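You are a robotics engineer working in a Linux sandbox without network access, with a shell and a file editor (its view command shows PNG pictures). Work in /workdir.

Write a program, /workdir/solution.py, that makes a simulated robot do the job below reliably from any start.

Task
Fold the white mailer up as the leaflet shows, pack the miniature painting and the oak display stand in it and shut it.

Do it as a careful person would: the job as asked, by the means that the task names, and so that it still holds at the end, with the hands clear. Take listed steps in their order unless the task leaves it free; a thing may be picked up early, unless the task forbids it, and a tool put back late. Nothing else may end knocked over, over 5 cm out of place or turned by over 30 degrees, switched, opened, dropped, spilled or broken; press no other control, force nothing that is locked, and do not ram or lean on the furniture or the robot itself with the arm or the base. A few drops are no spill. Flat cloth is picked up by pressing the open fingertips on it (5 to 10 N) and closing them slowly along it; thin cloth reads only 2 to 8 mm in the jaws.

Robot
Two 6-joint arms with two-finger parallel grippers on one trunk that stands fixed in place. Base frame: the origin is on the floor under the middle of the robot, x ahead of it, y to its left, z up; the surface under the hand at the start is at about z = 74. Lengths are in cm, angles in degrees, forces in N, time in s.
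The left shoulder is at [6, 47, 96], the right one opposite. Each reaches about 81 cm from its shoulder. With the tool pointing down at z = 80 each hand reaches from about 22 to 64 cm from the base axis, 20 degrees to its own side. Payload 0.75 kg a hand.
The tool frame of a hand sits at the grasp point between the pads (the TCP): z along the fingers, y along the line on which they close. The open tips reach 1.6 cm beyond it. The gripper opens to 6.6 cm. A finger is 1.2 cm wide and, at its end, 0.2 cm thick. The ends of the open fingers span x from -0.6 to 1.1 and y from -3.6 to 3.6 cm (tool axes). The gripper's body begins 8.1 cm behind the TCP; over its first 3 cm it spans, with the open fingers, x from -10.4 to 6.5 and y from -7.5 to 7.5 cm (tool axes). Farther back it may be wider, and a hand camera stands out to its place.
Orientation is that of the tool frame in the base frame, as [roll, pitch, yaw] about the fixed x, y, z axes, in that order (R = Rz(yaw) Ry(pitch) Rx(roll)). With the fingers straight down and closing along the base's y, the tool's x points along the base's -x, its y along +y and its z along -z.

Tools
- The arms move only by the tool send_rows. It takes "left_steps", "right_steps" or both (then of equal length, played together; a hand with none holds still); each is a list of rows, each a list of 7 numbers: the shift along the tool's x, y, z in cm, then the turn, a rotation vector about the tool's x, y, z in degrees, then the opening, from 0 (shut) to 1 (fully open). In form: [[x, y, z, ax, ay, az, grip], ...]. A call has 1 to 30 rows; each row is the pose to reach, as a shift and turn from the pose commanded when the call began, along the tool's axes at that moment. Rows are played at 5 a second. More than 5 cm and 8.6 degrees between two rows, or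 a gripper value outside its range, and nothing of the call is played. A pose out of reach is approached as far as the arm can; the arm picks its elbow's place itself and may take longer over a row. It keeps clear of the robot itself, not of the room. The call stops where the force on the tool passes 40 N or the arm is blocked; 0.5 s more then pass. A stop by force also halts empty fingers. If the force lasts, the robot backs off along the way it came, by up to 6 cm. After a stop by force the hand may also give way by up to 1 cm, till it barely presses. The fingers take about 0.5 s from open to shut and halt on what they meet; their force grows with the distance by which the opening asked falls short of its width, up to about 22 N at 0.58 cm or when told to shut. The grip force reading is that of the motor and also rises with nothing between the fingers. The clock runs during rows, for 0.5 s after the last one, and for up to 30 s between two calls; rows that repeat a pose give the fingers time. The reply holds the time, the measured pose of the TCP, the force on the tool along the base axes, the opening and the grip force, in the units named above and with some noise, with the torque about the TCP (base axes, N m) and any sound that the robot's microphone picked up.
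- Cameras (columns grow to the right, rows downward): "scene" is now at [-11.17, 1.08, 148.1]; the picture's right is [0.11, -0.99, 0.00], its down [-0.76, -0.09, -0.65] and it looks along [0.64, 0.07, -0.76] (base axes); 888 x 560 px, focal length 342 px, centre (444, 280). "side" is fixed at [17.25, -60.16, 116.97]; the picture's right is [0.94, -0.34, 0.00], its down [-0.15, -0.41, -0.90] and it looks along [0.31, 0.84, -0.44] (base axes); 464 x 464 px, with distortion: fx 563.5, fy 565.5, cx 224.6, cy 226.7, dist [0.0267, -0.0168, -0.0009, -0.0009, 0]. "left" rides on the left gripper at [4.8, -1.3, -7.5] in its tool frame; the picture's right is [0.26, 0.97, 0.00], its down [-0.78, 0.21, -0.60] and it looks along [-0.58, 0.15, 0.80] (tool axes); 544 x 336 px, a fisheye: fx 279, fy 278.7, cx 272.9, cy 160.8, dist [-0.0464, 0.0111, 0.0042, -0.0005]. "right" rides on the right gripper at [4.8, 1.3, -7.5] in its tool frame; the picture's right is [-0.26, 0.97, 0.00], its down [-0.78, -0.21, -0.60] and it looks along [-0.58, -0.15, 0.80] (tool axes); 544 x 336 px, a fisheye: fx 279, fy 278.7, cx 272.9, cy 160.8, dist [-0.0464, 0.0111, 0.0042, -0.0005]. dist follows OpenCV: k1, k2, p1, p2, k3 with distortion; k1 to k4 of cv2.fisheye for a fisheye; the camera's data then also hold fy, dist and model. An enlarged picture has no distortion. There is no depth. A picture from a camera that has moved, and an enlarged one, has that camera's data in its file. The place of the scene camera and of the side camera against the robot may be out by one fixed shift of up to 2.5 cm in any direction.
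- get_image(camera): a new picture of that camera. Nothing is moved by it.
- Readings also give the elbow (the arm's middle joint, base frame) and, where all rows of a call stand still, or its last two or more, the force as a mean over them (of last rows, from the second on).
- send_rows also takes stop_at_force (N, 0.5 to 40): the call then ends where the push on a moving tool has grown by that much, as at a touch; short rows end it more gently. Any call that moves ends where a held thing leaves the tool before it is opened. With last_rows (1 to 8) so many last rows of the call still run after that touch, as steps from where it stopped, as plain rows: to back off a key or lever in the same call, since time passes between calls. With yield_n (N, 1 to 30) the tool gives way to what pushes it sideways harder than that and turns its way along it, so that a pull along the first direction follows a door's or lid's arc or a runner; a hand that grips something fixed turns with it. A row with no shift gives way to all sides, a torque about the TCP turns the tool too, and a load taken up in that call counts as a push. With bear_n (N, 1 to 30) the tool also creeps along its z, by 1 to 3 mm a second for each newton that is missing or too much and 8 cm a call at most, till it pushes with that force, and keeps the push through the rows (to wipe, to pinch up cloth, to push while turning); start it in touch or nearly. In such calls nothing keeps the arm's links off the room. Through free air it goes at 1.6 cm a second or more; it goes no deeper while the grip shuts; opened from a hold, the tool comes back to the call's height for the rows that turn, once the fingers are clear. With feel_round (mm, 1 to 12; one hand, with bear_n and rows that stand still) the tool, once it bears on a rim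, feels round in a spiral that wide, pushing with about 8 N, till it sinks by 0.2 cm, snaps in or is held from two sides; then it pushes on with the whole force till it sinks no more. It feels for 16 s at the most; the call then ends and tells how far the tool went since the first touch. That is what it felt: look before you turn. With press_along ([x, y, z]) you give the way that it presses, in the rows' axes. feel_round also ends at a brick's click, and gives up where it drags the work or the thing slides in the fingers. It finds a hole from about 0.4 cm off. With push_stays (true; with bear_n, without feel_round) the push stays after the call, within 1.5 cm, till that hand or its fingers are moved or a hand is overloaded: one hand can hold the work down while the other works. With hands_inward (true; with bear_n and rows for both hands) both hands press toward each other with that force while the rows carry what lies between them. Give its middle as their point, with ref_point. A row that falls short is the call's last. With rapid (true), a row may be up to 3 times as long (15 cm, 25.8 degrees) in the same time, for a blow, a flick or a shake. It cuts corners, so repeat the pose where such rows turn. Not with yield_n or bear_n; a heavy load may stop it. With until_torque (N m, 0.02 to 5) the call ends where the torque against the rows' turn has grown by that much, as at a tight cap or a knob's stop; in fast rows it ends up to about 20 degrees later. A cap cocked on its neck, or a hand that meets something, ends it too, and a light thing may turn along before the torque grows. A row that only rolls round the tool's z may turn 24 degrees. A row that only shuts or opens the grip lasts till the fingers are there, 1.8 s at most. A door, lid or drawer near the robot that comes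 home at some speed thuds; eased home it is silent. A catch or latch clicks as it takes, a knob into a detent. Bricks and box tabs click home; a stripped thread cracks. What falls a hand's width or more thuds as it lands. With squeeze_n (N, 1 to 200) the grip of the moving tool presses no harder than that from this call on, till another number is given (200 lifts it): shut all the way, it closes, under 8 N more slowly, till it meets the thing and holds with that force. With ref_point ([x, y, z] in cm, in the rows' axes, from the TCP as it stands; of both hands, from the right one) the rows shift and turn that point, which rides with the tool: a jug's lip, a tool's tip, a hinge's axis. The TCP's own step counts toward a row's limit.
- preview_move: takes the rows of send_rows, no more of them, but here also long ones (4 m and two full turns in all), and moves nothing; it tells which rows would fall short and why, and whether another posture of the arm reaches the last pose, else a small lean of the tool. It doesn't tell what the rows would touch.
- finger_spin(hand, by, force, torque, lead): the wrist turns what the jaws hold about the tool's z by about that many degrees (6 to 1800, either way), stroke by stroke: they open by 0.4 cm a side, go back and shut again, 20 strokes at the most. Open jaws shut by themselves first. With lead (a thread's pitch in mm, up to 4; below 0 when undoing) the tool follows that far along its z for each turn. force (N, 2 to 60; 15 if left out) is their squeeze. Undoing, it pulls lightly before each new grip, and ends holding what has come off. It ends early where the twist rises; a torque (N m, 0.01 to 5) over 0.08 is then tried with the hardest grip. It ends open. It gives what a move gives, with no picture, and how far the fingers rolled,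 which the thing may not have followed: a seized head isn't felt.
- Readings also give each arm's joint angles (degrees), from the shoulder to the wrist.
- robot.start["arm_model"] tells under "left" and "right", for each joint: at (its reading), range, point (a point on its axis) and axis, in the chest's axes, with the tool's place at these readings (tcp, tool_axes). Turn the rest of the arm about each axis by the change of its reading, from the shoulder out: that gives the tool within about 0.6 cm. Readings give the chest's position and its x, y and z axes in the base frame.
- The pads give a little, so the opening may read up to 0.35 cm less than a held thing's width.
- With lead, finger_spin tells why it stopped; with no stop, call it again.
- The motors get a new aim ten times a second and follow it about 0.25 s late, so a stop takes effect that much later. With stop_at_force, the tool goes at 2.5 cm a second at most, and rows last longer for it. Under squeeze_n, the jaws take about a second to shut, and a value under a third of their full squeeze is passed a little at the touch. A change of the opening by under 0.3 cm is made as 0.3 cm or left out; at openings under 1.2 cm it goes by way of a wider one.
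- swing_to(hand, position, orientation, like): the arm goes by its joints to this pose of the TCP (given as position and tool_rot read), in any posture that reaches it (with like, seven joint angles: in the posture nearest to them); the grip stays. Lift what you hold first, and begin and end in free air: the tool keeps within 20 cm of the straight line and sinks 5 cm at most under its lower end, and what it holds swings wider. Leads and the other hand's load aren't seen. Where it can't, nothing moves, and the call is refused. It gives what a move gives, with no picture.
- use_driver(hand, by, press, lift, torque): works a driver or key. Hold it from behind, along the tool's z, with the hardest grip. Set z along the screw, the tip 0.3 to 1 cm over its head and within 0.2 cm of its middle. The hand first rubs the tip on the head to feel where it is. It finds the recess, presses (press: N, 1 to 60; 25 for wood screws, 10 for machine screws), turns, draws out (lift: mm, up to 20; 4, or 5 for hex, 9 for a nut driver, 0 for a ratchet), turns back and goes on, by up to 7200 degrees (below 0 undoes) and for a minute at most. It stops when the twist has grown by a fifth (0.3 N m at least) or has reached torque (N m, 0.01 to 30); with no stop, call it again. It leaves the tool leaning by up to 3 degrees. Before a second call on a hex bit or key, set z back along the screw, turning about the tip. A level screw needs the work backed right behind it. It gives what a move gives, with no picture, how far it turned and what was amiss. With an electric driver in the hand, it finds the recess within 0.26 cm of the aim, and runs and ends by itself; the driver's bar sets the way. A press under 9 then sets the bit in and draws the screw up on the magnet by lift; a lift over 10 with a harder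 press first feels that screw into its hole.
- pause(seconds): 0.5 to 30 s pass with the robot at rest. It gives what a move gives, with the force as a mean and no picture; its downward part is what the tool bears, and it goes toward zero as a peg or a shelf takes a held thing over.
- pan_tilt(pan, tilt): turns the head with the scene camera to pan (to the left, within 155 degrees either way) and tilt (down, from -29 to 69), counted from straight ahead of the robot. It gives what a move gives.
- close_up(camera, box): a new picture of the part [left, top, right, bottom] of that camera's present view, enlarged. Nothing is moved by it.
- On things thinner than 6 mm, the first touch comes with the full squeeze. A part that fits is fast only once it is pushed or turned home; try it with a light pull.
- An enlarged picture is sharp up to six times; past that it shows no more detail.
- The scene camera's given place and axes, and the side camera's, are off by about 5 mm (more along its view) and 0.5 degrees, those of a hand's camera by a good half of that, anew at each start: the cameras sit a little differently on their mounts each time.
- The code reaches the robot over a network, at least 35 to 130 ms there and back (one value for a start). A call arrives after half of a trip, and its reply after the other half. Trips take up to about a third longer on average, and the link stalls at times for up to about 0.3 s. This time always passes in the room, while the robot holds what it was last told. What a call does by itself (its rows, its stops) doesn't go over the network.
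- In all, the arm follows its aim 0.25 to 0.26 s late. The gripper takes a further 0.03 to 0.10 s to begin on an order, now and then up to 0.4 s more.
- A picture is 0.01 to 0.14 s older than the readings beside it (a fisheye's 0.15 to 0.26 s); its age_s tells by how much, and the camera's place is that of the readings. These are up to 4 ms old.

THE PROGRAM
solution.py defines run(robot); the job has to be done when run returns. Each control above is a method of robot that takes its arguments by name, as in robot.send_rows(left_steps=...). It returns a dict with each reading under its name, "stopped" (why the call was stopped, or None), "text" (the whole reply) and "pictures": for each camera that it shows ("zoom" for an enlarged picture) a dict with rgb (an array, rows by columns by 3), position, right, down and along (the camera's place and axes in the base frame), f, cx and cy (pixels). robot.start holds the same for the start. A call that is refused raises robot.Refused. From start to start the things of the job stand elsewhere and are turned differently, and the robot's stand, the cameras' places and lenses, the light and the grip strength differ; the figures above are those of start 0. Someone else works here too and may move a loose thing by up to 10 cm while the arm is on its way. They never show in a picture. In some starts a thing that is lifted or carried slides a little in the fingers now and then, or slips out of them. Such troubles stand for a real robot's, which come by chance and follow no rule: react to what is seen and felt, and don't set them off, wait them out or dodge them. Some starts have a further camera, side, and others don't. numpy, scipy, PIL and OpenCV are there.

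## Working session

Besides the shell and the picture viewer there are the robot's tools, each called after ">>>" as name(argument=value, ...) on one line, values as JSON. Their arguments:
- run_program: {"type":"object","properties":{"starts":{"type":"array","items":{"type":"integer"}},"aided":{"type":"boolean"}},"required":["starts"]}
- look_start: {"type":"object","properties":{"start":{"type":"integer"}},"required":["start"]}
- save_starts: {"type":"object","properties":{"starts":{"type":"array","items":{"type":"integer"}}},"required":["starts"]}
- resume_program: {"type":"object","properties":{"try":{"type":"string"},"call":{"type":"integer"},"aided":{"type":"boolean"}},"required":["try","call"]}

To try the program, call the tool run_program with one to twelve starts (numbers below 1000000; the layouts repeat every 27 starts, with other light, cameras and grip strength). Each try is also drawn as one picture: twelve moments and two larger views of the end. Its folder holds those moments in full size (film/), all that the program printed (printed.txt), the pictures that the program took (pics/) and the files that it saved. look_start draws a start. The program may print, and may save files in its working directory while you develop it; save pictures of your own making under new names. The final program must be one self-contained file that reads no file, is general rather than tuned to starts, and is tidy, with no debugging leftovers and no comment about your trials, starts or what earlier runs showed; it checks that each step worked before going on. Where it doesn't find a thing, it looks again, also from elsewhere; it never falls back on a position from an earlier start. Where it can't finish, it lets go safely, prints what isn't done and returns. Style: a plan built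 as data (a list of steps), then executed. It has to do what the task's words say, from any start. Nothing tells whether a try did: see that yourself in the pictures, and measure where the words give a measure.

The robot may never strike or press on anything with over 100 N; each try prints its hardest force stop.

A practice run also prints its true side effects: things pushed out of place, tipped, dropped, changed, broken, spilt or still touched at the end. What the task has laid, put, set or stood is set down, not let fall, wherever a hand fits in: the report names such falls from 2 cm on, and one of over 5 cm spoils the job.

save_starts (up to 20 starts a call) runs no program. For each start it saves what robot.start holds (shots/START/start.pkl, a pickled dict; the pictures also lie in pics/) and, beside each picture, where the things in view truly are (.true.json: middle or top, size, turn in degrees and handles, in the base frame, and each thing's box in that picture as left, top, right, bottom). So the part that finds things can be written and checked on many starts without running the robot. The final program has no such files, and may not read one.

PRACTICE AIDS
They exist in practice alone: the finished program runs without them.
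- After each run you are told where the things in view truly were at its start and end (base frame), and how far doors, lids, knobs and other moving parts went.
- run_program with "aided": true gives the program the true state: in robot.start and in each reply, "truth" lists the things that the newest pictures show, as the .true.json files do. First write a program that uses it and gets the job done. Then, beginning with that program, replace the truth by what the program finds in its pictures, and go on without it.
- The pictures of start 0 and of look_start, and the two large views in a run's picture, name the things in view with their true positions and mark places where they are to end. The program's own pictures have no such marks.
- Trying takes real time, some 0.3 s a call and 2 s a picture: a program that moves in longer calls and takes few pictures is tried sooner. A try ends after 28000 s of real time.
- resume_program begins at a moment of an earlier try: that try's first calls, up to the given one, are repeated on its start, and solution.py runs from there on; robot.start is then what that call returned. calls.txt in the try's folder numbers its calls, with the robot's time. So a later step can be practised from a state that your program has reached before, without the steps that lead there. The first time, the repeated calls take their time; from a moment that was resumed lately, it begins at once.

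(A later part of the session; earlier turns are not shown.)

```bash
cd /workdir && cat dev/eyes.py && cat dev/dbg.py && cat dev/mock.py
```

```text
# ---------------------------------------------------------------- looking
class Eyes(Rig):
    """Learns the mailer's place and the errors of arms and cameras from every picture and touch, by a Kalman filter.

    Its values are the mailer's x, y and yaw; each arm's six joint offsets and its camera's shift and turn; the scene camera's shift and turn."""
    PARTS = {'left': slice(3, 15), 'right': slice(15, 27), 'scene': slice(27, 33)}
    MIDDLE = np.array([36, 14, TABLE])

    def __init__(self, robot):
        super().__init__(robot)
        self.state, self.scene = {}, None
        self.mounts = {camera: np.zeros(6) for camera in self.PARTS}
        self.doubt = np.diag(np.square([0, 0, 0]+[0.8, 0.8, 0.8, 2.5, 0.8, 3, 0.08, 0.08, 0.1, 0.35, 0.35, 0.35]*2+[1.3, 1.3, 2, 0.6, 0.6, 0.6]))
        self.random = np.random.default_rng(0)

    @property
    def axes(self):
        return rot('z', self.state['yaw'])

    @property
    def origin(self):
        return np.array([self.state['x'], self.state['y'], TABLE])

    def angle(self, crease):
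        return self.state.get(crease, 0.)

    def disturbed(self, moved, turned):
        self.doubt += np.diag(np.square([moved, moved, turned]+([0.03]*6+[0]*6)*2+[0]*6))

    def learn(self, slope, miss, noise):
        gain = self.doubt@slope.T@np.linalg.inv(slope@self.doubt@slope.T+noise)
        change = gain@miss
        self.doubt = self.doubt-gain@slope@self.doubt
        self.state.update({k: self.state[k]+c for k, c in zip(PLACE, change)})
        for camera, part in self.PARTS.items():
            self.mounts[camera] += change[part][-6:]
        for hand, arm in self.arms.items():
            arm.offset = arm.offset+change[self.PARTS[hand]][:6]

    def touched(self, hand, height):
        """The finger that the hand is aimed by rests on something this high above the table."""
        arm = self.arms[hand]
        now = arm.now()
        finger = replace(now, at=now.tip(arm.aim.side), side=arm.aim.side)
        _, _, points, axes = chain(hand, arm.joints()+arm.offset)
        slope = np.zeros((1, len(self.doubt)))
        slope[0, self.PARTS[hand]][:6] = np.radians(np.cross(axes, finger.at-points))[:, 2]
        self.learn(slope, np.clip([TABLE+height-finger.outline()[:, 2].min()], -0.6, 0.6), 0.07**2)

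    def picture(self, camera, at=None, half=33):
        """A hand's picture, taken at rest; or the scene camera's, enlarged about a point."""
        if camera != 'scene':
            self.wait(0.5)
            return self.call('get_image', camera=camera)['pictures'][camera]
        at = self.origin+self.axes@[0, 5, 3] if at is None else at
        (u, v), wide = View(self.scene).pixels(at), half*self.scene['f']/np.linalg.norm(at-self.scene['position'])
        rows, columns = np.shape(self.scene['rgb'])[:2]
        box = np.clip([u-wide, v-0.63*wide, u+wide, v+0.63*wide], 0, [columns, rows]*2)
        return self.call('close_up', camera='scene', box=[int(k) for k in box])['pictures']['zoom']

    def view(self, camera, picture):
        """The picture as from the camera's true place, and how that place, against the mailer, depends on the filter's values."""
        slope, mount = np.zeros((6, len(self.doubt))), self.mounts[camera]
        if camera == 'scene':
            view = View(picture, self.MIDDLE, mount[:3], turn(mount[3:]))
            slope[:, self.PARTS[camera]] = np.eye(6)
        else:
            arm = self.arms[camera]
            (p0, R0), (p, R, points, axes) = arm.read(), chain(camera, arm.joints()+arm.offset)
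            view = View(picture, p0+R0@TIP, p-p0+(R-R0)@TIP+R@mount[:3], R@turn(mount[3:])@R0.T)
            slope[:, self.PARTS[camera]] = np.block([[np.radians(np.cross(axes, view.pivot-points)).T, R, 0*R], [axes.T, 0*R, R]])
        if self.state:
            slope[0, 0] = slope[1, 1] = slope[5, 2] = -1
            slope[:3, 2] = np.radians(np.cross(view.pivot-self.origin, UP))
        return view, slope

    def find_mount(self, hand):
        """Measures where the hand's camera sits, by the fingers in its picture."""
        view, arm = View(self.picture(hand)), self.arms[hand]
        p, R = arm.read()
        found = fit_fingers(view, p, R, arm.gap)
        if found.hits > 25:
            self.mounts[hand][:3] = [found.state[k] for k in CAMERA[:3]]@R
        else:
            self.doubt[self.PARTS[hand], self.PARTS[hand]][6:9, 6:9] = 0.3**2*np.eye(3)

    def look(self, camera, creases={}, picture=None, least=0.22):
        """Lays the mailer on a picture, and tells if it was there. creases names the angles to be measured, and how far each may be off."""
        view, slope = self.view(camera, picture or self.picture(camera))
        noise = np.diag(np.square([0.02]*3+[0.03]*3 if camera == 'scene' else [0.07]*3+[0.18]*3))
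        expected = slope@self.doubt@slope.T+noise
        spread = np.minimum(2*np.sqrt(np.diag(expected)), [1.5]*3+[4]*3)
        shape, fits = mailer_shape(view, self.state), []
        for guess in [np.zeros(6), *self.random.multivariate_normal(np.zeros(6), expected, 20 if spread[3:5].max() > 2 else 2)]:
            reaches = (2, 1.4)*bool(spread[3:5].max() > 2)+(1., 0.5, 0.25, 0.12)
            fits.append(shape.snap({**self.state, **dict(zip(CAMERA, guess))}, {**dict(zip(CAMERA, spread)), **creases}, reaches))
            if fits[-1].share > 0.55:
                break
        found = max(fits, key=lambda f: f.hits)
        if found.hits < 35 or found.share < least:
            return False
        error = np.array([found.state.pop(k) for k in CAMERA])
        self.state = found.state
        self.learn(slope, error, noise*max(1, 110/found.hits)**2+found.doubt[:6, :6])
        return True

    def confirm(self, hand, creases={}):
        """A last look before a hand touches the mailer."""
        self.disturbed(0.3, 1)
        if not (self.look(hand, creases) or self.look('scene', creases)):
            raise Failed('the mailer is not where it was')

    def measure(self, creases):
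        """Finds the mailer near where it was left, with these creases at any angle."""
        picture = self.picture('scene')
        view, before = self.view('scene', picture)[0], self.state
        still = [n for n in PANELS if not any(n in family(crease) for crease in creases)]
        shape = mailer_shape(view, before, still if len(still) > 4 else PANELS)
        guesses = [before, search(view, card_pixels(view), mailer_faces, before, 11, before['yaw']+np.arange(-24, 25, 3.), 0.4)[0]]
        guesses += [{**guess, **{k: guess[k]+self.random.normal(0, off) for k, off in zip(PLACE, (1, 1, 3))}} for guess in guesses*3]
        state = max((shape.snap(guess, dict(x=1., y=1., yaw=4.), (2, 1.4, 1, 0.5, 0.3)) for guess in guesses), key=lambda fit: fit.hits).state
        for name in creases:
            state.update(sweep(view, state, name))
        self.state = state
        self.disturbed(1, 4)
        loose = {name: 3 for name in ('front', 'back', 'lid') if state.get('front' if name == 'front' else 'back', 0) > 10}
        bends = {n: 6 for name in creases if name.endswith('outer') and state[name] < 80 for n in family(name)}
        if not self.look('scene', {**loose, **bends, **dict.fromkeys(creases, 5)}, picture, 0.4):
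            self.state = before
            return False
        if self.angle('lid') > 40:
            self.state['lid'] = lowered_lid(self.view('scene', picture)[0], self.state)
        return True

    def search_mailer(self, camera):
        view = self.view(camera, self.picture(camera, self.MIDDLE+[4, 0, 0], 58))[0]
        image, yaws = card_pixels(view), self.state['yaw']+np.arange(-70, 71, 5.) if self.angle('front') > 20 else np.arange(-180, 180, 5.)
        state, _ = search(view, image, mailer_faces, {**self.state, 'x': self.MIDDLE[0], 'y': self.MIDDLE[1]}, 25, yaws, 0.5)
        self.state, _ = search(view, image, mailer_faces, state, 4, state['yaw']+np.arange(-6, 7, 2))
        self.disturbed(3, 8)

    def spot(self, thing, camera, near=None):
        """Where a thing lies, or None. It is sought by its colour on the whole table, or as what is not table near a state."""
        view = self.view(camera, self.picture(camera, self.MIDDLE+[4, 0, 0], 58))[0]
        image = solid_pixels(view) if near else thing.pixels(view)
        state, score = search(view, image, thing.faces, near or dict(x=42, y=16), 4 if near else 46, np.arange(0, 180, 10.))
        if score > (0.3 if near else 0.4):
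            state, _ = search(view, image, thing.faces, state, 3, state['yaw']+np.arange(-9, 10, 3), 0.15)
            return thing.fit(view, state, dict(x=0.5, y=0.5, yaw=4))


# ---- debugging aids (never in the final file)
import pickle, builtins, sys, traceback
say = builtins.print
def log(*a):
    with open('log.txt', 'a') as f: say(*a, file=f)
def print(*a): say(*a); log('#', *a)
np.set_printoptions(precision=2, suppress=True, linewidth=200)
def vec(v, n=2): return ','.join(f'{c:.{n}f}' for c in v)
def abbr(name): return ''.join({'left': 'L', 'right': 'R', 'front': 'f', 'back': 'b', 'ear': 'E', 'outer': 'out', 'inner': 'in', 'wing': 'W'}.get(w, w) for w in name.split())
TRUE, SHOWN, ITEMS = {}, {}, {}
def absorb(reply):
    for t in reply.get('truth', []):
        if t['name'] == 'white mailer': TRUE.update(x=t['centre'][0], y=t['centre'][1], yaw=t['yaw'], tilt=t['tilt'])
        elif 'now' in t: TRUE[t['name'][13:].replace('wall top', 'top').replace(' wall', '').replace('lid wing', 'wing').replace(' flap', '')] = t['now']
        elif t['name'] in ('miniature painting', 'oak display stand'): ITEMS[t['name']] = t
def brief():
    out = []
    if 'x' in TRUE:
        b = np.array([TRUE['x'], TRUE['y'], TRUE['yaw']/5, TRUE['tilt']/3])
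        if np.abs(b-SHOWN.get('box', 99)).max() > 0.19: SHOWN['box'] = b; out.append(f"box {TRUE['x']},{TRUE['y']},{TRUE['yaw']:.0f}"+(f" tilt{TRUE['tilt']}" if TRUE['tilt'] else ''))
    out += [f'{abbr(k)}={v:.0f}' for k, v in sorted(TRUE.items()) if k in PANELS and abs(v-SHOWN.get(k, 0)) > 1.5 and not SHOWN.update({k: v})]
    for k, t in ITEMS.items():
        b = np.array([*t['centre'], t['yaw']/10, t['tilt']/10])
        if np.abs(b-SHOWN.get(k, 999)).max() > 0.15: SHOWN[k] = b; out.append(f"{k.split()[-1]} {vec(t['centre'], 1)},{t['yaw']:.0f}"+(f" tilt{t['tilt']}" if t['tilt'] else ''))
    return ' '.join(out)
def wrap(cls, name):
    def deco(f):
        old = getattr(cls, name); setattr(cls, name, lambda self, *a, **k: f(old, self, *a, **k))
    return deco
def caller():
    f = sys._getframe(2); names = []
    while f and len(names) < 2:
        if f.f_code.co_name not in ('<lambda>', '_', 'travel', 'move', '<dictcomp>', 'run', 'carry_out'): names.append(f.f_code.co_name+(f':{f.f_lineno-f.f_code.co_firstlineno}' if not names else ''))
        f = f.f_back
    return '<'.join(names[:1])
@wrap(Rig, 'call')
def _(old, self, control, **k):
    r = old(self, control, **k); absorb(r)
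    notes = [l[:170] for l in r.get('text', '').split('\n') if 'heard' in l or 'stopped in' in l or 'out of reach' in l or 'left the tool' in l]
    if notes or r.get('stopped'): log('  !', control, notes or r['stopped'][:170])
    if r.get('pictures') and control in ('get_image', 'close_up'): self.shots = getattr(self, 'shots', 0)+1
    return r
def hands(job, names):
    out = []
    for h in names:
        a = job.arms[h]; n = a.now(); B, o = (job.axes, job.origin) if job.state else (np.eye(3), np.zeros(3))
        out.append(f"{h[0]} {vec((n.tip(a.aim.side)-o)@B)}{f' o{n.tip(-a.aim.side)[2]-o[2]:.2f}' if a.aim.side else ''} m{vec(a.miss(a.aim)@B, 1)} gap{a.gap} g{a.squeeze:.0f} F{vec(a.reading('contact_force')@B, 0)}")
    return ' | '.join(out)
@wrap(Rig, 'move')
def _(old, self, ways, **k):
    who = caller()
    try: old(self, ways, **k)
    finally: log(f"{self.last['time']:.0f}", who, hands(self, ways), brief())
@wrap(Rig, 'wait')
def _(old, self, seconds):
    old(self, seconds)
    if seconds > 1: log('  wait', brief())
LAST = {}
@wrap(Shape, 'snap')
def _(old, self, *a):
    LAST['fit'] = f = old(self, *a); LAST['best'] = max(f.hits, LAST.get('best', 0))
    if f.hits == LAST['best']: LAST['top'] = (f.hits, f.share, [f.state.get(k, 0) for k in CAMERA])
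    return f
@wrap(Eyes, 'look')
def _(old, self, camera, creases={}, *a):
    LAST['best'] = 0; ok = old(self, camera, creases, *a); hits, share, err = LAST['top']
    log(f"  look#{self.shots} {camera} {'ok' if ok else 'NO'} {hits} {share:.2f} err {vec(err)} at {vec([self.state[k] for k in PLACE])}"
        + (f" off {vec([self.state[k]-TRUE[k] for k in PLACE], 1)}" if 'x' in TRUE else ''),
        *(f"{abbr(k)}={self.state.get(k, 0):.0f}/{TRUE.get(k, np.nan):.0f}" for k in creases))
    return ok
@wrap(Eyes, 'picture')
def _(old, self, camera, *a):
    p = old(self, camera, *a)
    SHOTS[self.shots] = dict(camera=camera, state=dict(self.state), true=dict(TRUE), items=dict(ITEMS), job=snapshot(self), last={k: v for k, v in self.last.items() if k not in ('pictures', 'text', 'truth')})
    return p
@wrap(Eyes, 'touched')
def _(old, self, hand, height):
    a = self.arms[hand]; z = a.now().tip(a.aim.side)[2]; old(self, hand, height); log(f'  touched {hand} {z-TABLE:.2f} -> {a.now().tip(a.aim.side)[2]-TABLE:.2f}')
@wrap(Job, 'slide')
def _(old, self, thing):
    v = old(self, thing); log(f'  slide#{self.shots} {v:.2f}'); return v
@wrap(Eyes, 'find_mount')
def _(old, self, hand):
    old(self, hand); log('  mount', hand, LAST['fit'].hits, self.mounts[hand][:3])
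@wrap(Eyes, 'spot')
def _(old, self, thing, camera, near=None):
    st = old(self, thing, camera, near); t = ITEMS.get(thing.name)
    log(f'  spot#{self.shots} {thing.name.split()[-1]} {camera}', st and f"{vec([st[k] for k in PLACE])} {LAST['fit'].hits} {LAST['fit'].share:.2f}", t and f"true {vec(t['centre'], 1)},{t['yaw']:.0f}")
    return st
SHOTS, CKPT = {}, {}
def snapshot(job):
    return pickle.dumps(({k: v for k, v in job.__dict__.items() if k not in ('robot', 'last', 'arms', 'scene', 'load')},
                         job.scene and {k: v for k, v in job.scene.items() if k != 'rgb'},
                         {h: {k: (v.__dict__ if k == 'aim' else v) for k, v in a.__dict__.items() if k != 'rig'} for h, a in job.arms.items()}))
def restore(job, raw):
    own, scene, arms = pickle.loads(raw); job.__dict__.update(own); job.scene = scene and {**scene, 'rgb': np.zeros((560, 888, 3))}
    for h, d in arms.items(): job.arms[h].__dict__.update({**d, 'aim': Aim(**d['aim'])})
def run(robot):
    job = Job(robot); first = 0; absorb(robot.start)
    if robot.start['time'] > 0.05:
        t = max(k for k in SAVED if k < robot.start['time']+3); first, raw = SAVED[t]; restore(job, raw); job.shots = 0
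        CKPT.update({k: v for k, v in SAVED.items() if k <= t}); log('resumed', t, robot.start['time'])
        if abs(t-robot.start['time']) > 5:
            for a in job.arms.values(): a.aim = a.now(); a.command = (*a.read(), a.gap/OPEN)
            job.anchor(); job.survey([n for n in PANELS if n in (*PLAN[first].also, *PLAN[first].goal)])
    try:
        for i, step in list(enumerate(PLAN))[first:globals().get('UNTIL')]:
            job.wait(0.5); CKPT[round(job.last['time'], 1)] = (i, snapshot(job)); pickle.dump(CKPT, open('ckpt.pkl', 'wb')); log('==', i, step.what, f"t={job.last['time']:.0f}")
            if not carry_out(job, step):
                print('Not done:', i, step.what); break
        else:
            print('All done.'); job.wait(0.5); CKPT[round(job.last['time'], 1)] = (i+1, snapshot(job))
        if job.state: job.picture('scene', None, 20)
    except Exception:
        print(traceback.format_exc()[-900:])
    finally:
        pickle.dump(SHOTS, open('shots.pkl', 'wb')); pickle.dump(CKPT, open('ckpt.pkl', 'wb'))
        log('end', ' '.join(f'{abbr(k)}={v:.0f}' for k, v in TRUE.items()))
"""mock.py starts [first step [last]]: runs the final build on an ideal arm; prints reach, joint margins and clearances per step."""
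import sys, pickle, json, numpy as np
from scipy.spatial import cKDTree
G = {'__name__': 'sol'}; exec(''.join(open(f'/workdir/dev/{n}.py').read() for n in ('core', 'vis', 'eyes', 'hands', 'fold', 'plan')), G); globals().update({k: v for k, v in G.items() if not k.startswith('__')})
def boxpts(x, y, b, d=1.0):
    g = np.stack(np.meshgrid(*[np.linspace(u, v, max(2, int(abs(v-u)/d)+1)) for u, v in (x, y, b)]), -1).reshape(-1, 3); g[:, 2] = 1.62-g[:, 2]; return g
BODYPTS = {h: dict(rail=boxpts((-3.2, 3.2), (-7.5, 7.5), (8.8, 11.8), 1.5), d405=boxpts((-10.4, -3), (-2.5, 2.5), (11, 15.5), 1.5),
    cam=boxpts((3, 6.5), (-3, .5) if h == 'left' else (-.5, 3), (9, 11), 1.5), wrist=boxpts((-2.8, 2.8), (-2.8, 2.8), (11.8, 24), 2)) for h in HANDS}
class Mock:
    class Refused(Exception): pass
    def __init__(s, st):
        s.start = st; s.t = 0; s.pose = {h: (np.array(st[h+'_position']), Rot.from_euler('xyz', st[h+'_tool_rot'], degrees=True).as_matrix()) for h in HANDS}; s.gap = dict.fromkeys(HANDS, 6.6)
        s.q = {h: np.delete(np.array(st[h+'_joint angles'], float), 2) for h in HANDS}; s.worst = {}; s.job = None; s.on = True
    def reply(s):
        r = dict(time=s.t, stopped=None, text='click', pictures={'scene': {}})
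        for h in HANDS:
            r.update({h+'_position': s.pose[h][0], h+'_tool_rot': Rot.from_matrix(s.pose[h][1]).as_euler('xyz', degrees=True), h+'_finger_gap': s.gap[h], h+'_joint angles': np.insert(s.q[h], 2, 0), h+'_contact_force': [0, 0, 0], h+'_gripper_force': 5})
        return r
    def note(s, key, v, what=''):
        if v < s.worst.get(key, (1e9,))[0]:
            f = sys._getframe(); 
            while f.f_code.co_filename != '<string>' or f.f_code.co_name in ('call', 'send', 'move', 'travel', 'swing', 'swing_joints'): f = f.f_back
            s.worst[key] = (v, f'{what}@{f.f_code.co_name}:{f.f_lineno-f.f_code.co_firstlineno}')
    def check(s):
        pts = {h: {k: v@s.pose[h][1].T+s.pose[h][0] for k, v in BODYPTS[h].items()} for h in HANDS}
        for h in HANDS:
            j = chain(h, s.q[h])[2]; line = np.concatenate([np.linspace(j[1], j[2], 8), np.linspace(j[2], j[3], 10)])
            pts[h]['arm'] = (line[:, None]+3.5*np.array([[1, 0, 0], [-1, 0, 0], [0, 1, 0], [0, -1, 0], [0, 0, 1], [0, 0, -1]])).reshape(-1, 3)[18:]
            q = s.q[h]; m = np.minimum(q-LOW, HIGH-q); s.note(h[0]+' limit', m.min(), f'j{m.argmin()}'); s.note(h[0]+' q4', abs(q[4]))
            s.note(h[0]+' stretch', 60.6-np.linalg.norm(j[3]-SHOULDER[h]))
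            for k, P in pts[h].items():
                s.note(h[0]+' table', P[:, 2].min()-74, k)
                s.note(h[0]+' plate', np.hypot(np.maximum(P[:, 0]-17, 0), np.maximum(P[:, 2]-83.3, 0)).min(), k)
                s.note(h[0]+' counter', np.hypot(np.maximum(P[:, 1]+38, 0), np.maximum(P[:, 2]-91, 0)).min(), k)
                s.note(h[0]+' leaflet', np.hypot(np.maximum(62-P[:, 0], 0), np.maximum(np.abs(P[:, 1]-11)-21, 0)).min(), k)
        A, B = (np.concatenate(list(pts[h].values())) for h in HANDS); s.note('hands', cKDTree(A).query(B)[0].min())
    def send_rows(s, left_steps=None, right_steps=None, **o):
        st = {h: (r, *s.pose[h]) for h, r in (('left', left_steps), ('right', right_steps)) if r}
        n = len(next(iter(st.values()))[0])
        for i in range(n):
            for h, (r, p, R) in st.items():
                s.pose[h] = (p+R@r[i][:3], R@turn(r[i][3:6])); s.q[h] = ik(h, *s.pose[h], s.q[h]); s.gap[h] = NOTED[h][-1].gap
            if s.on and (i % 2 or i == n-1): s.check()
        s.t += n*0.2+0.5; return s.reply()
    def swing_to(s, hand, position, orientation, like):
        q0, q1 = s.q[hand], ik(hand, np.array(position), Rot.from_euler('xyz', orientation, degrees=True).as_matrix(), np.delete(np.array(like), 2))
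        for f in np.linspace(0.1, 1, 10):
            s.q[hand] = q0+f*(q1-q0); s.pose[hand] = chain(hand, s.q[hand])[:2]
            if s.on: s.check()
        s.t += 2; return s.reply()
    def get_image(s, camera): return s.reply()
    def pan_tilt(s, **k): return s.reply()
    def pause(s, seconds): s.t += seconds; return s.reply()
G['SAG'][:] = 0; G['LAG'][:] = 0; G['STIFF'][:] = 1e9
NOTED = {}; _rows = Arm.rows
def rows(self, aims): NOTED[self.name] = aims; return _rows(self, aims)
Arm.rows = rows
for k in ('look', 'measure', 'find_mount', 'touched', 'picture', 'confirm'): setattr(Job, k, lambda *a, **k: True)
Job.slide = lambda *a: 0
_br = Job.brace
def brace(j, h):
    j.state.update(front=88, back=88); _br(j, h)
Job.brace = brace
def search_mailer(j, camera): j.state = dict(WORLD['white mailer'])
def spot(j, thing, camera, near=None): return dict(WORLD[thing.name])
_let = Job.let_go
def let_go(j, gap):
    a = j.arms[j.load.hand].aim; WORLD[j.load.name] = dict(x=a.at[0], y=a.at[1], yaw=np.degrees(np.arctan2(-a.R[0, 1], a.R[1, 1]))); _let(j, gap)
Job.search_mailer, Job.spot, Job.let_go = search_mailer, spot, let_go
LIM = {'limit': 6, 'q4': 12, 'stretch': 2.5, 'table': 1.2, 'plate': 2.5, 'counter': 2, 'leaflet': 2, 'hands': 2.5}
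first, last = (int(sys.argv[2]) if len(sys.argv) > 2 else 0), (int(sys.argv[3]) if len(sys.argv) > 3 else 99)
for n in (sys.argv[1].split(',') if sys.argv[1] != 'all' else [k for k in range(27) if k != 14]):
    st = pickle.load(open(f'/workdir/shots/{n}/start.pkl', 'rb')); truth = json.load(open(f'/workdir/shots/{n}/pics/000_scene.true.json'))
    if isinstance(truth, dict): truth = next(v for v in truth.values() if isinstance(v, list))
    WORLD = {t['name']: dict(x=t['centre'][0], y=t['centre'][1], yaw=t['yaw']) for t in truth if 'centre' in t and 'yaw' in t}
    if not all(k in WORLD for k in ('white mailer', 'miniature painting', 'oak display stand')): print(n, 'hidden'); continue
    m = Mock(st); j = m.job = Job(m)
    for i, step in enumerate(PLAN[:last+1]):
        m.on = i >= first; m.worst = {}; ok = carry_out(j, step)
        notes = '; '.join(f'{k} {v:.1f} {w}' for k, (v, w) in m.worst.items() if v < LIM[k.split()[-1]])
        if notes or not ok: print(f'start {n} step {i} t={m.t:.0f}:', notes)
        if not ok: break
    print(f'start {n} total {m.t:.0f}') if last == 99 else None
```

```bash
cd /workdir && ls runs | tail -30 | tr '\n' ' '; for r in 072 073 074; do for d in runs/${r}_*; do echo "== $d"; sed -n '1,200p' $d/log.txt | cut -c1-170 | tail -32; done; done
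```

```text
067_start88 068_start152 068_start181 068_start200 068_start213 068_start241 068_start27 068_start274 068_start305 068_start58 068_start59 068_start8 068_start88 069_start241 070_start241 071_start328 071_start356 071_start384 071_start412 071_start440 071_start468 071_start496 071_start524 071_start552 071_start580 071_start609 072_start496 073_start27 074_start27 075_start27 == runs/072_start496
== runs/073_start27
resumed 1317.5 1317.5
== 24 shut the lid t=1318
1322 press_side:6 r 15.09,0.97,9.94 m-0.1,0.0,0.1 gap0.0 g0 F8,-10,5 box 38.0,4.6,-90 b=90 f=90 LbE=90 LfE=90 Lin=99 Lout=90 Ltop=80 LW=93 RbE=90 RfE=90 Rin=99 Rout=90 Rt
  look#1 right ok 35 0.36 err 0.13,0.01,-0.04,0.09,-0.12,-0.31 at 37.94,4.33,-90.15 off -0.1,-0.3,-0.1 lid=0/-1 tuck=47/50 LW=92/93 RW=99/97
1325 press_side:8 r 9.07,0.97,6.98 m-0.0,0.0,0.0 gap0.0 g0 F9,-9,5 
1327 press_side:9 r 8.95,0.98,6.33 m0.1,0.0,-0.0 gap0.0 g0 F3,-4,14 
1332 steer_tuck:6 l -4.46,8.97,19.46 o22.66 m-0.0,-0.0,-0.1 gap5.06 g0 F-8,-19,2 
1334 steer_tuck:8 l -1.50,4.68,14.35 o17.58 m-0.0,-0.2,-0.4 gap5.08 g0 F1,6,7 lid=11 tuck=71
1336 steer_tuck:8 l -1.34,2.06,13.51 o14.43 m-0.2,0.0,-0.3 gap4.41 g1 F7,13,-3 lid=29 tuck=96
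1338 steer_tuck:8 l -1.28,0.07,12.18 o11.77 m-0.2,0.3,-0.2 gap4.16 g1 F8,8,-4 lid=45 tuck=102
1339 steer_tuck:8 l -1.18,-1.20,10.74 o9.46 m-0.3,0.4,-0.1 gap4.14 g1 F1,2,8 lid=58
1340 steer_tuck:8 l -1.19,-1.51,10.39 o8.79 m-0.3,0.3,-0.3 gap4.18 g1 F2,1,9 lid=61
  ! send_rows ['stopped in row 4 (left hand): the held thing left the tool; the commanded pose is now the measured one']
1344 steer_tuck:8 l -1.42,-1.84,9.27 o7.09 m-0.1,0.2,-0.1 gap3.78 g4 F2,2,5 box 38.5,4.7,-92 lid=71 tuck=104 painting 39.0,7.6,75.2,-2 stand 39.4,1.6,75.1,179
1346 shut:10 l -1.54,-2.02,8.02 o7.44 m0.0,0.0,0.3 gap6.59 g0 F-3,-2,-7 lid=79 tuck=98
1347 shut:14 l -1.54,-2.22,7.27 o6.69 m0.0,0.0,0.0 gap6.59 g0 F3,3,7 lid=85 tuck=94
1348 shut:14 l -1.52,-2.45,6.30 o5.75 m0.0,0.2,0.2 gap6.59 g0 F-5,-5,9 lid=91 tuck=88
1349 shut:14 l -1.57,-2.35,6.34 o5.84 m0.1,0.1,0.1 gap6.59 g0 F5,7,2 
  wait 
1366 rise:2 l -1.59,-2.25,13.66 o13.08 m0.1,-0.0,0.3 gap6.59 g0 F-1,-1,-8 
1368 leave:2 r 16.15,1.10,9.93 m-0.1,-0.1,0.4 gap0.0 g0 F-9,11,-8 
  wait 
1403 aside:3 l -26.81,-2.10,19.05 m0.1,0.1,-0.0 gap6.59 g0 F1,-0,-10 | r 31.25,-1.76,18.85 m0.1,-0.1,0.1 gap6.59 g0 F-6,13,-3 
  look#2 scene ok 149 0.63 err -0.01,-0.03,0.01,0.00,-0.00,-0.00 at 38.48,4.44,-91.80 off -0.0,-0.3,0.2 f=88/89 b=93/91 lid=88/91
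# All done.
end x=38 y=5 yaw=-92 tilt=0 LW=93 Ltop=80 Lout=90 LfE=90 Lin=99 RW=97 LbE=90 Rtop=81 tuck=88 Rout=90 RfE=90 Rin=98 RbE=90 lid=91 b=91 f=89
== runs/074_start27
resumed 1317.5 1317.5
== 24 shut the lid t=1318
1322 press_side:6 r 15.09,0.97,9.94 m-0.1,0.0,0.1 gap0.0 g0 F8,-10,5 box 38.0,4.6,-90 b=90 f=90 Lin=99 Lout=90 Ltop=80 LW=93 Rin=99 Rout=90 Rtop=80 RW=97 tuck=50 painting
  look#1 right ok 35 0.32 err 0.13,0.01,-0.04,0.09,-0.11,-0.31 at 37.94,4.32,-90.21 off -0.1,-0.3,-0.2 lid=0/-1 tuck=46/50 LW=93/93 RW=99/97
1325 press_side:8 r 9.01,0.97,7.03 m0.0,0.0,-0.0 gap0.0 g0 F9,-9,4 LbE=90 LfE=90
1327 press_side:9 r 9.02,1.01,6.30 m0.0,-0.0,0.0 gap0.0 g0 F3,-3,23 
1332 steer_tuck:6 l -4.44,8.94,19.50 o22.70 m-0.1,0.0,-0.2 gap5.06 g0 F-8,-18,2 Rin=96 Rtop=85
1334 steer_tuck:8 l -1.50,4.63,14.35 o17.58 m-0.0,-0.1,-0.4 gap5.08 g1 F1,5,7 lid=11 tuck=72
1336 steer_tuck:8 l -1.36,2.15,13.51 o14.46 m-0.1,-0.1,-0.4 gap4.56 g2 F6,14,-3 lid=29 tuck=95
1339 steer_tuck:8 l -1.19,0.14,12.30 o11.54 m-0.3,0.2,-0.3 gap3.46 g5 F10,11,-5 lid=42 Rin=94 Rtop=87 tuck=118
  ! send_rows ['stopped in row 4 (left hand): the held thing left the tool; the commanded pose is now the measured one']
  ! swing_to ['stopped (left hand): the held thing left the tool; the commanded pose is now the measured one']
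  ! swing_to ['stopped (left hand): the held thing left the tool; the commanded pose is now the measured one']
  ! swing_to ['stopped (left hand): the held thing left the tool; the commanded pose is now the measured one']
1346 steer_tuck:8 l -1.31,-1.18,10.82 o9.34 m-0.2,0.3,-0.2 gap3.11 g4 F3,1,5 box 38.3,4.9,-91 lid=58 tuck=121 painting 38.7,7.8,75.2,-1 stand 39.3,1.7,75.1,179
1347 steer_tuck:8 l -1.30,-1.37,10.29 o8.45 m-0.2,0.1,-0.3 gap3.36 g2 F4,1,6 lid=62 tuck=118
1349 steer_tuck:8 l -1.43,-1.79,9.54 o7.36 m-0.1,0.1,-0.4 gap3.76 g2 F6,3,7 lid=68 tuck=109
1351 shut:10 l -1.54,-1.96,8.10 o7.55 m0.0,-0.0,0.3 gap6.59 g0 F-3,-1,-6 lid=78 tuck=99
1352 shut:14 l -1.34,-2.27,7.35 o6.75 m-0.2,0.1,-0.1 gap6.57 g0 F3,4,6 lid=84 tuck=95
1353 shut:14 l -1.41,-2.40,6.32 o5.79 m-0.1,0.1,0.2 gap6.57 g0 F-5,-4,10 lid=91 tuck=88
1354 shut:14 l -1.46,-2.30,6.30 o5.75 m-0.0,0.0,0.2 gap6.57 g0 F7,5,3 
  wait 
1371 rise:2 l -1.41,-2.17,13.67 o13.10 m-0.1,-0.1,0.3 gap6.57 g0 F-1,-2,-8 
1373 leave:2 r 16.24,0.90,10.09 m-0.2,0.1,0.2 gap0.0 g0 F-9,12,-8 
  wait 
1408 aside:3 l -26.70,-1.81,18.94 m0.0,-0.2,0.1 gap6.57 g0 F1,1,-10 | r 31.24,-1.92,18.96 m0.1,0.1,0.0 gap6.59 g0 F-5,14,-2 
  look#2 scene ok 162 0.86 err 0.01,0.00,0.01,0.00,-0.00,-0.14 at 38.32,4.47,-91.59 off 0.0,-0.3,-0.6 f=88/89 b=93/91 lid=93/91
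# All done.
end x=38 y=5 yaw=-91 tilt=0 LW=93 Ltop=80 Lout=90 Lin=99 RW=97 Rtop=87 tuck=88 Rout=90 Rin=92 lid=91 f=89 b=91 LfE=90 LbE=90 RfE=90sed: can't read runs/072_start496/log.txt: No such file or directory
```

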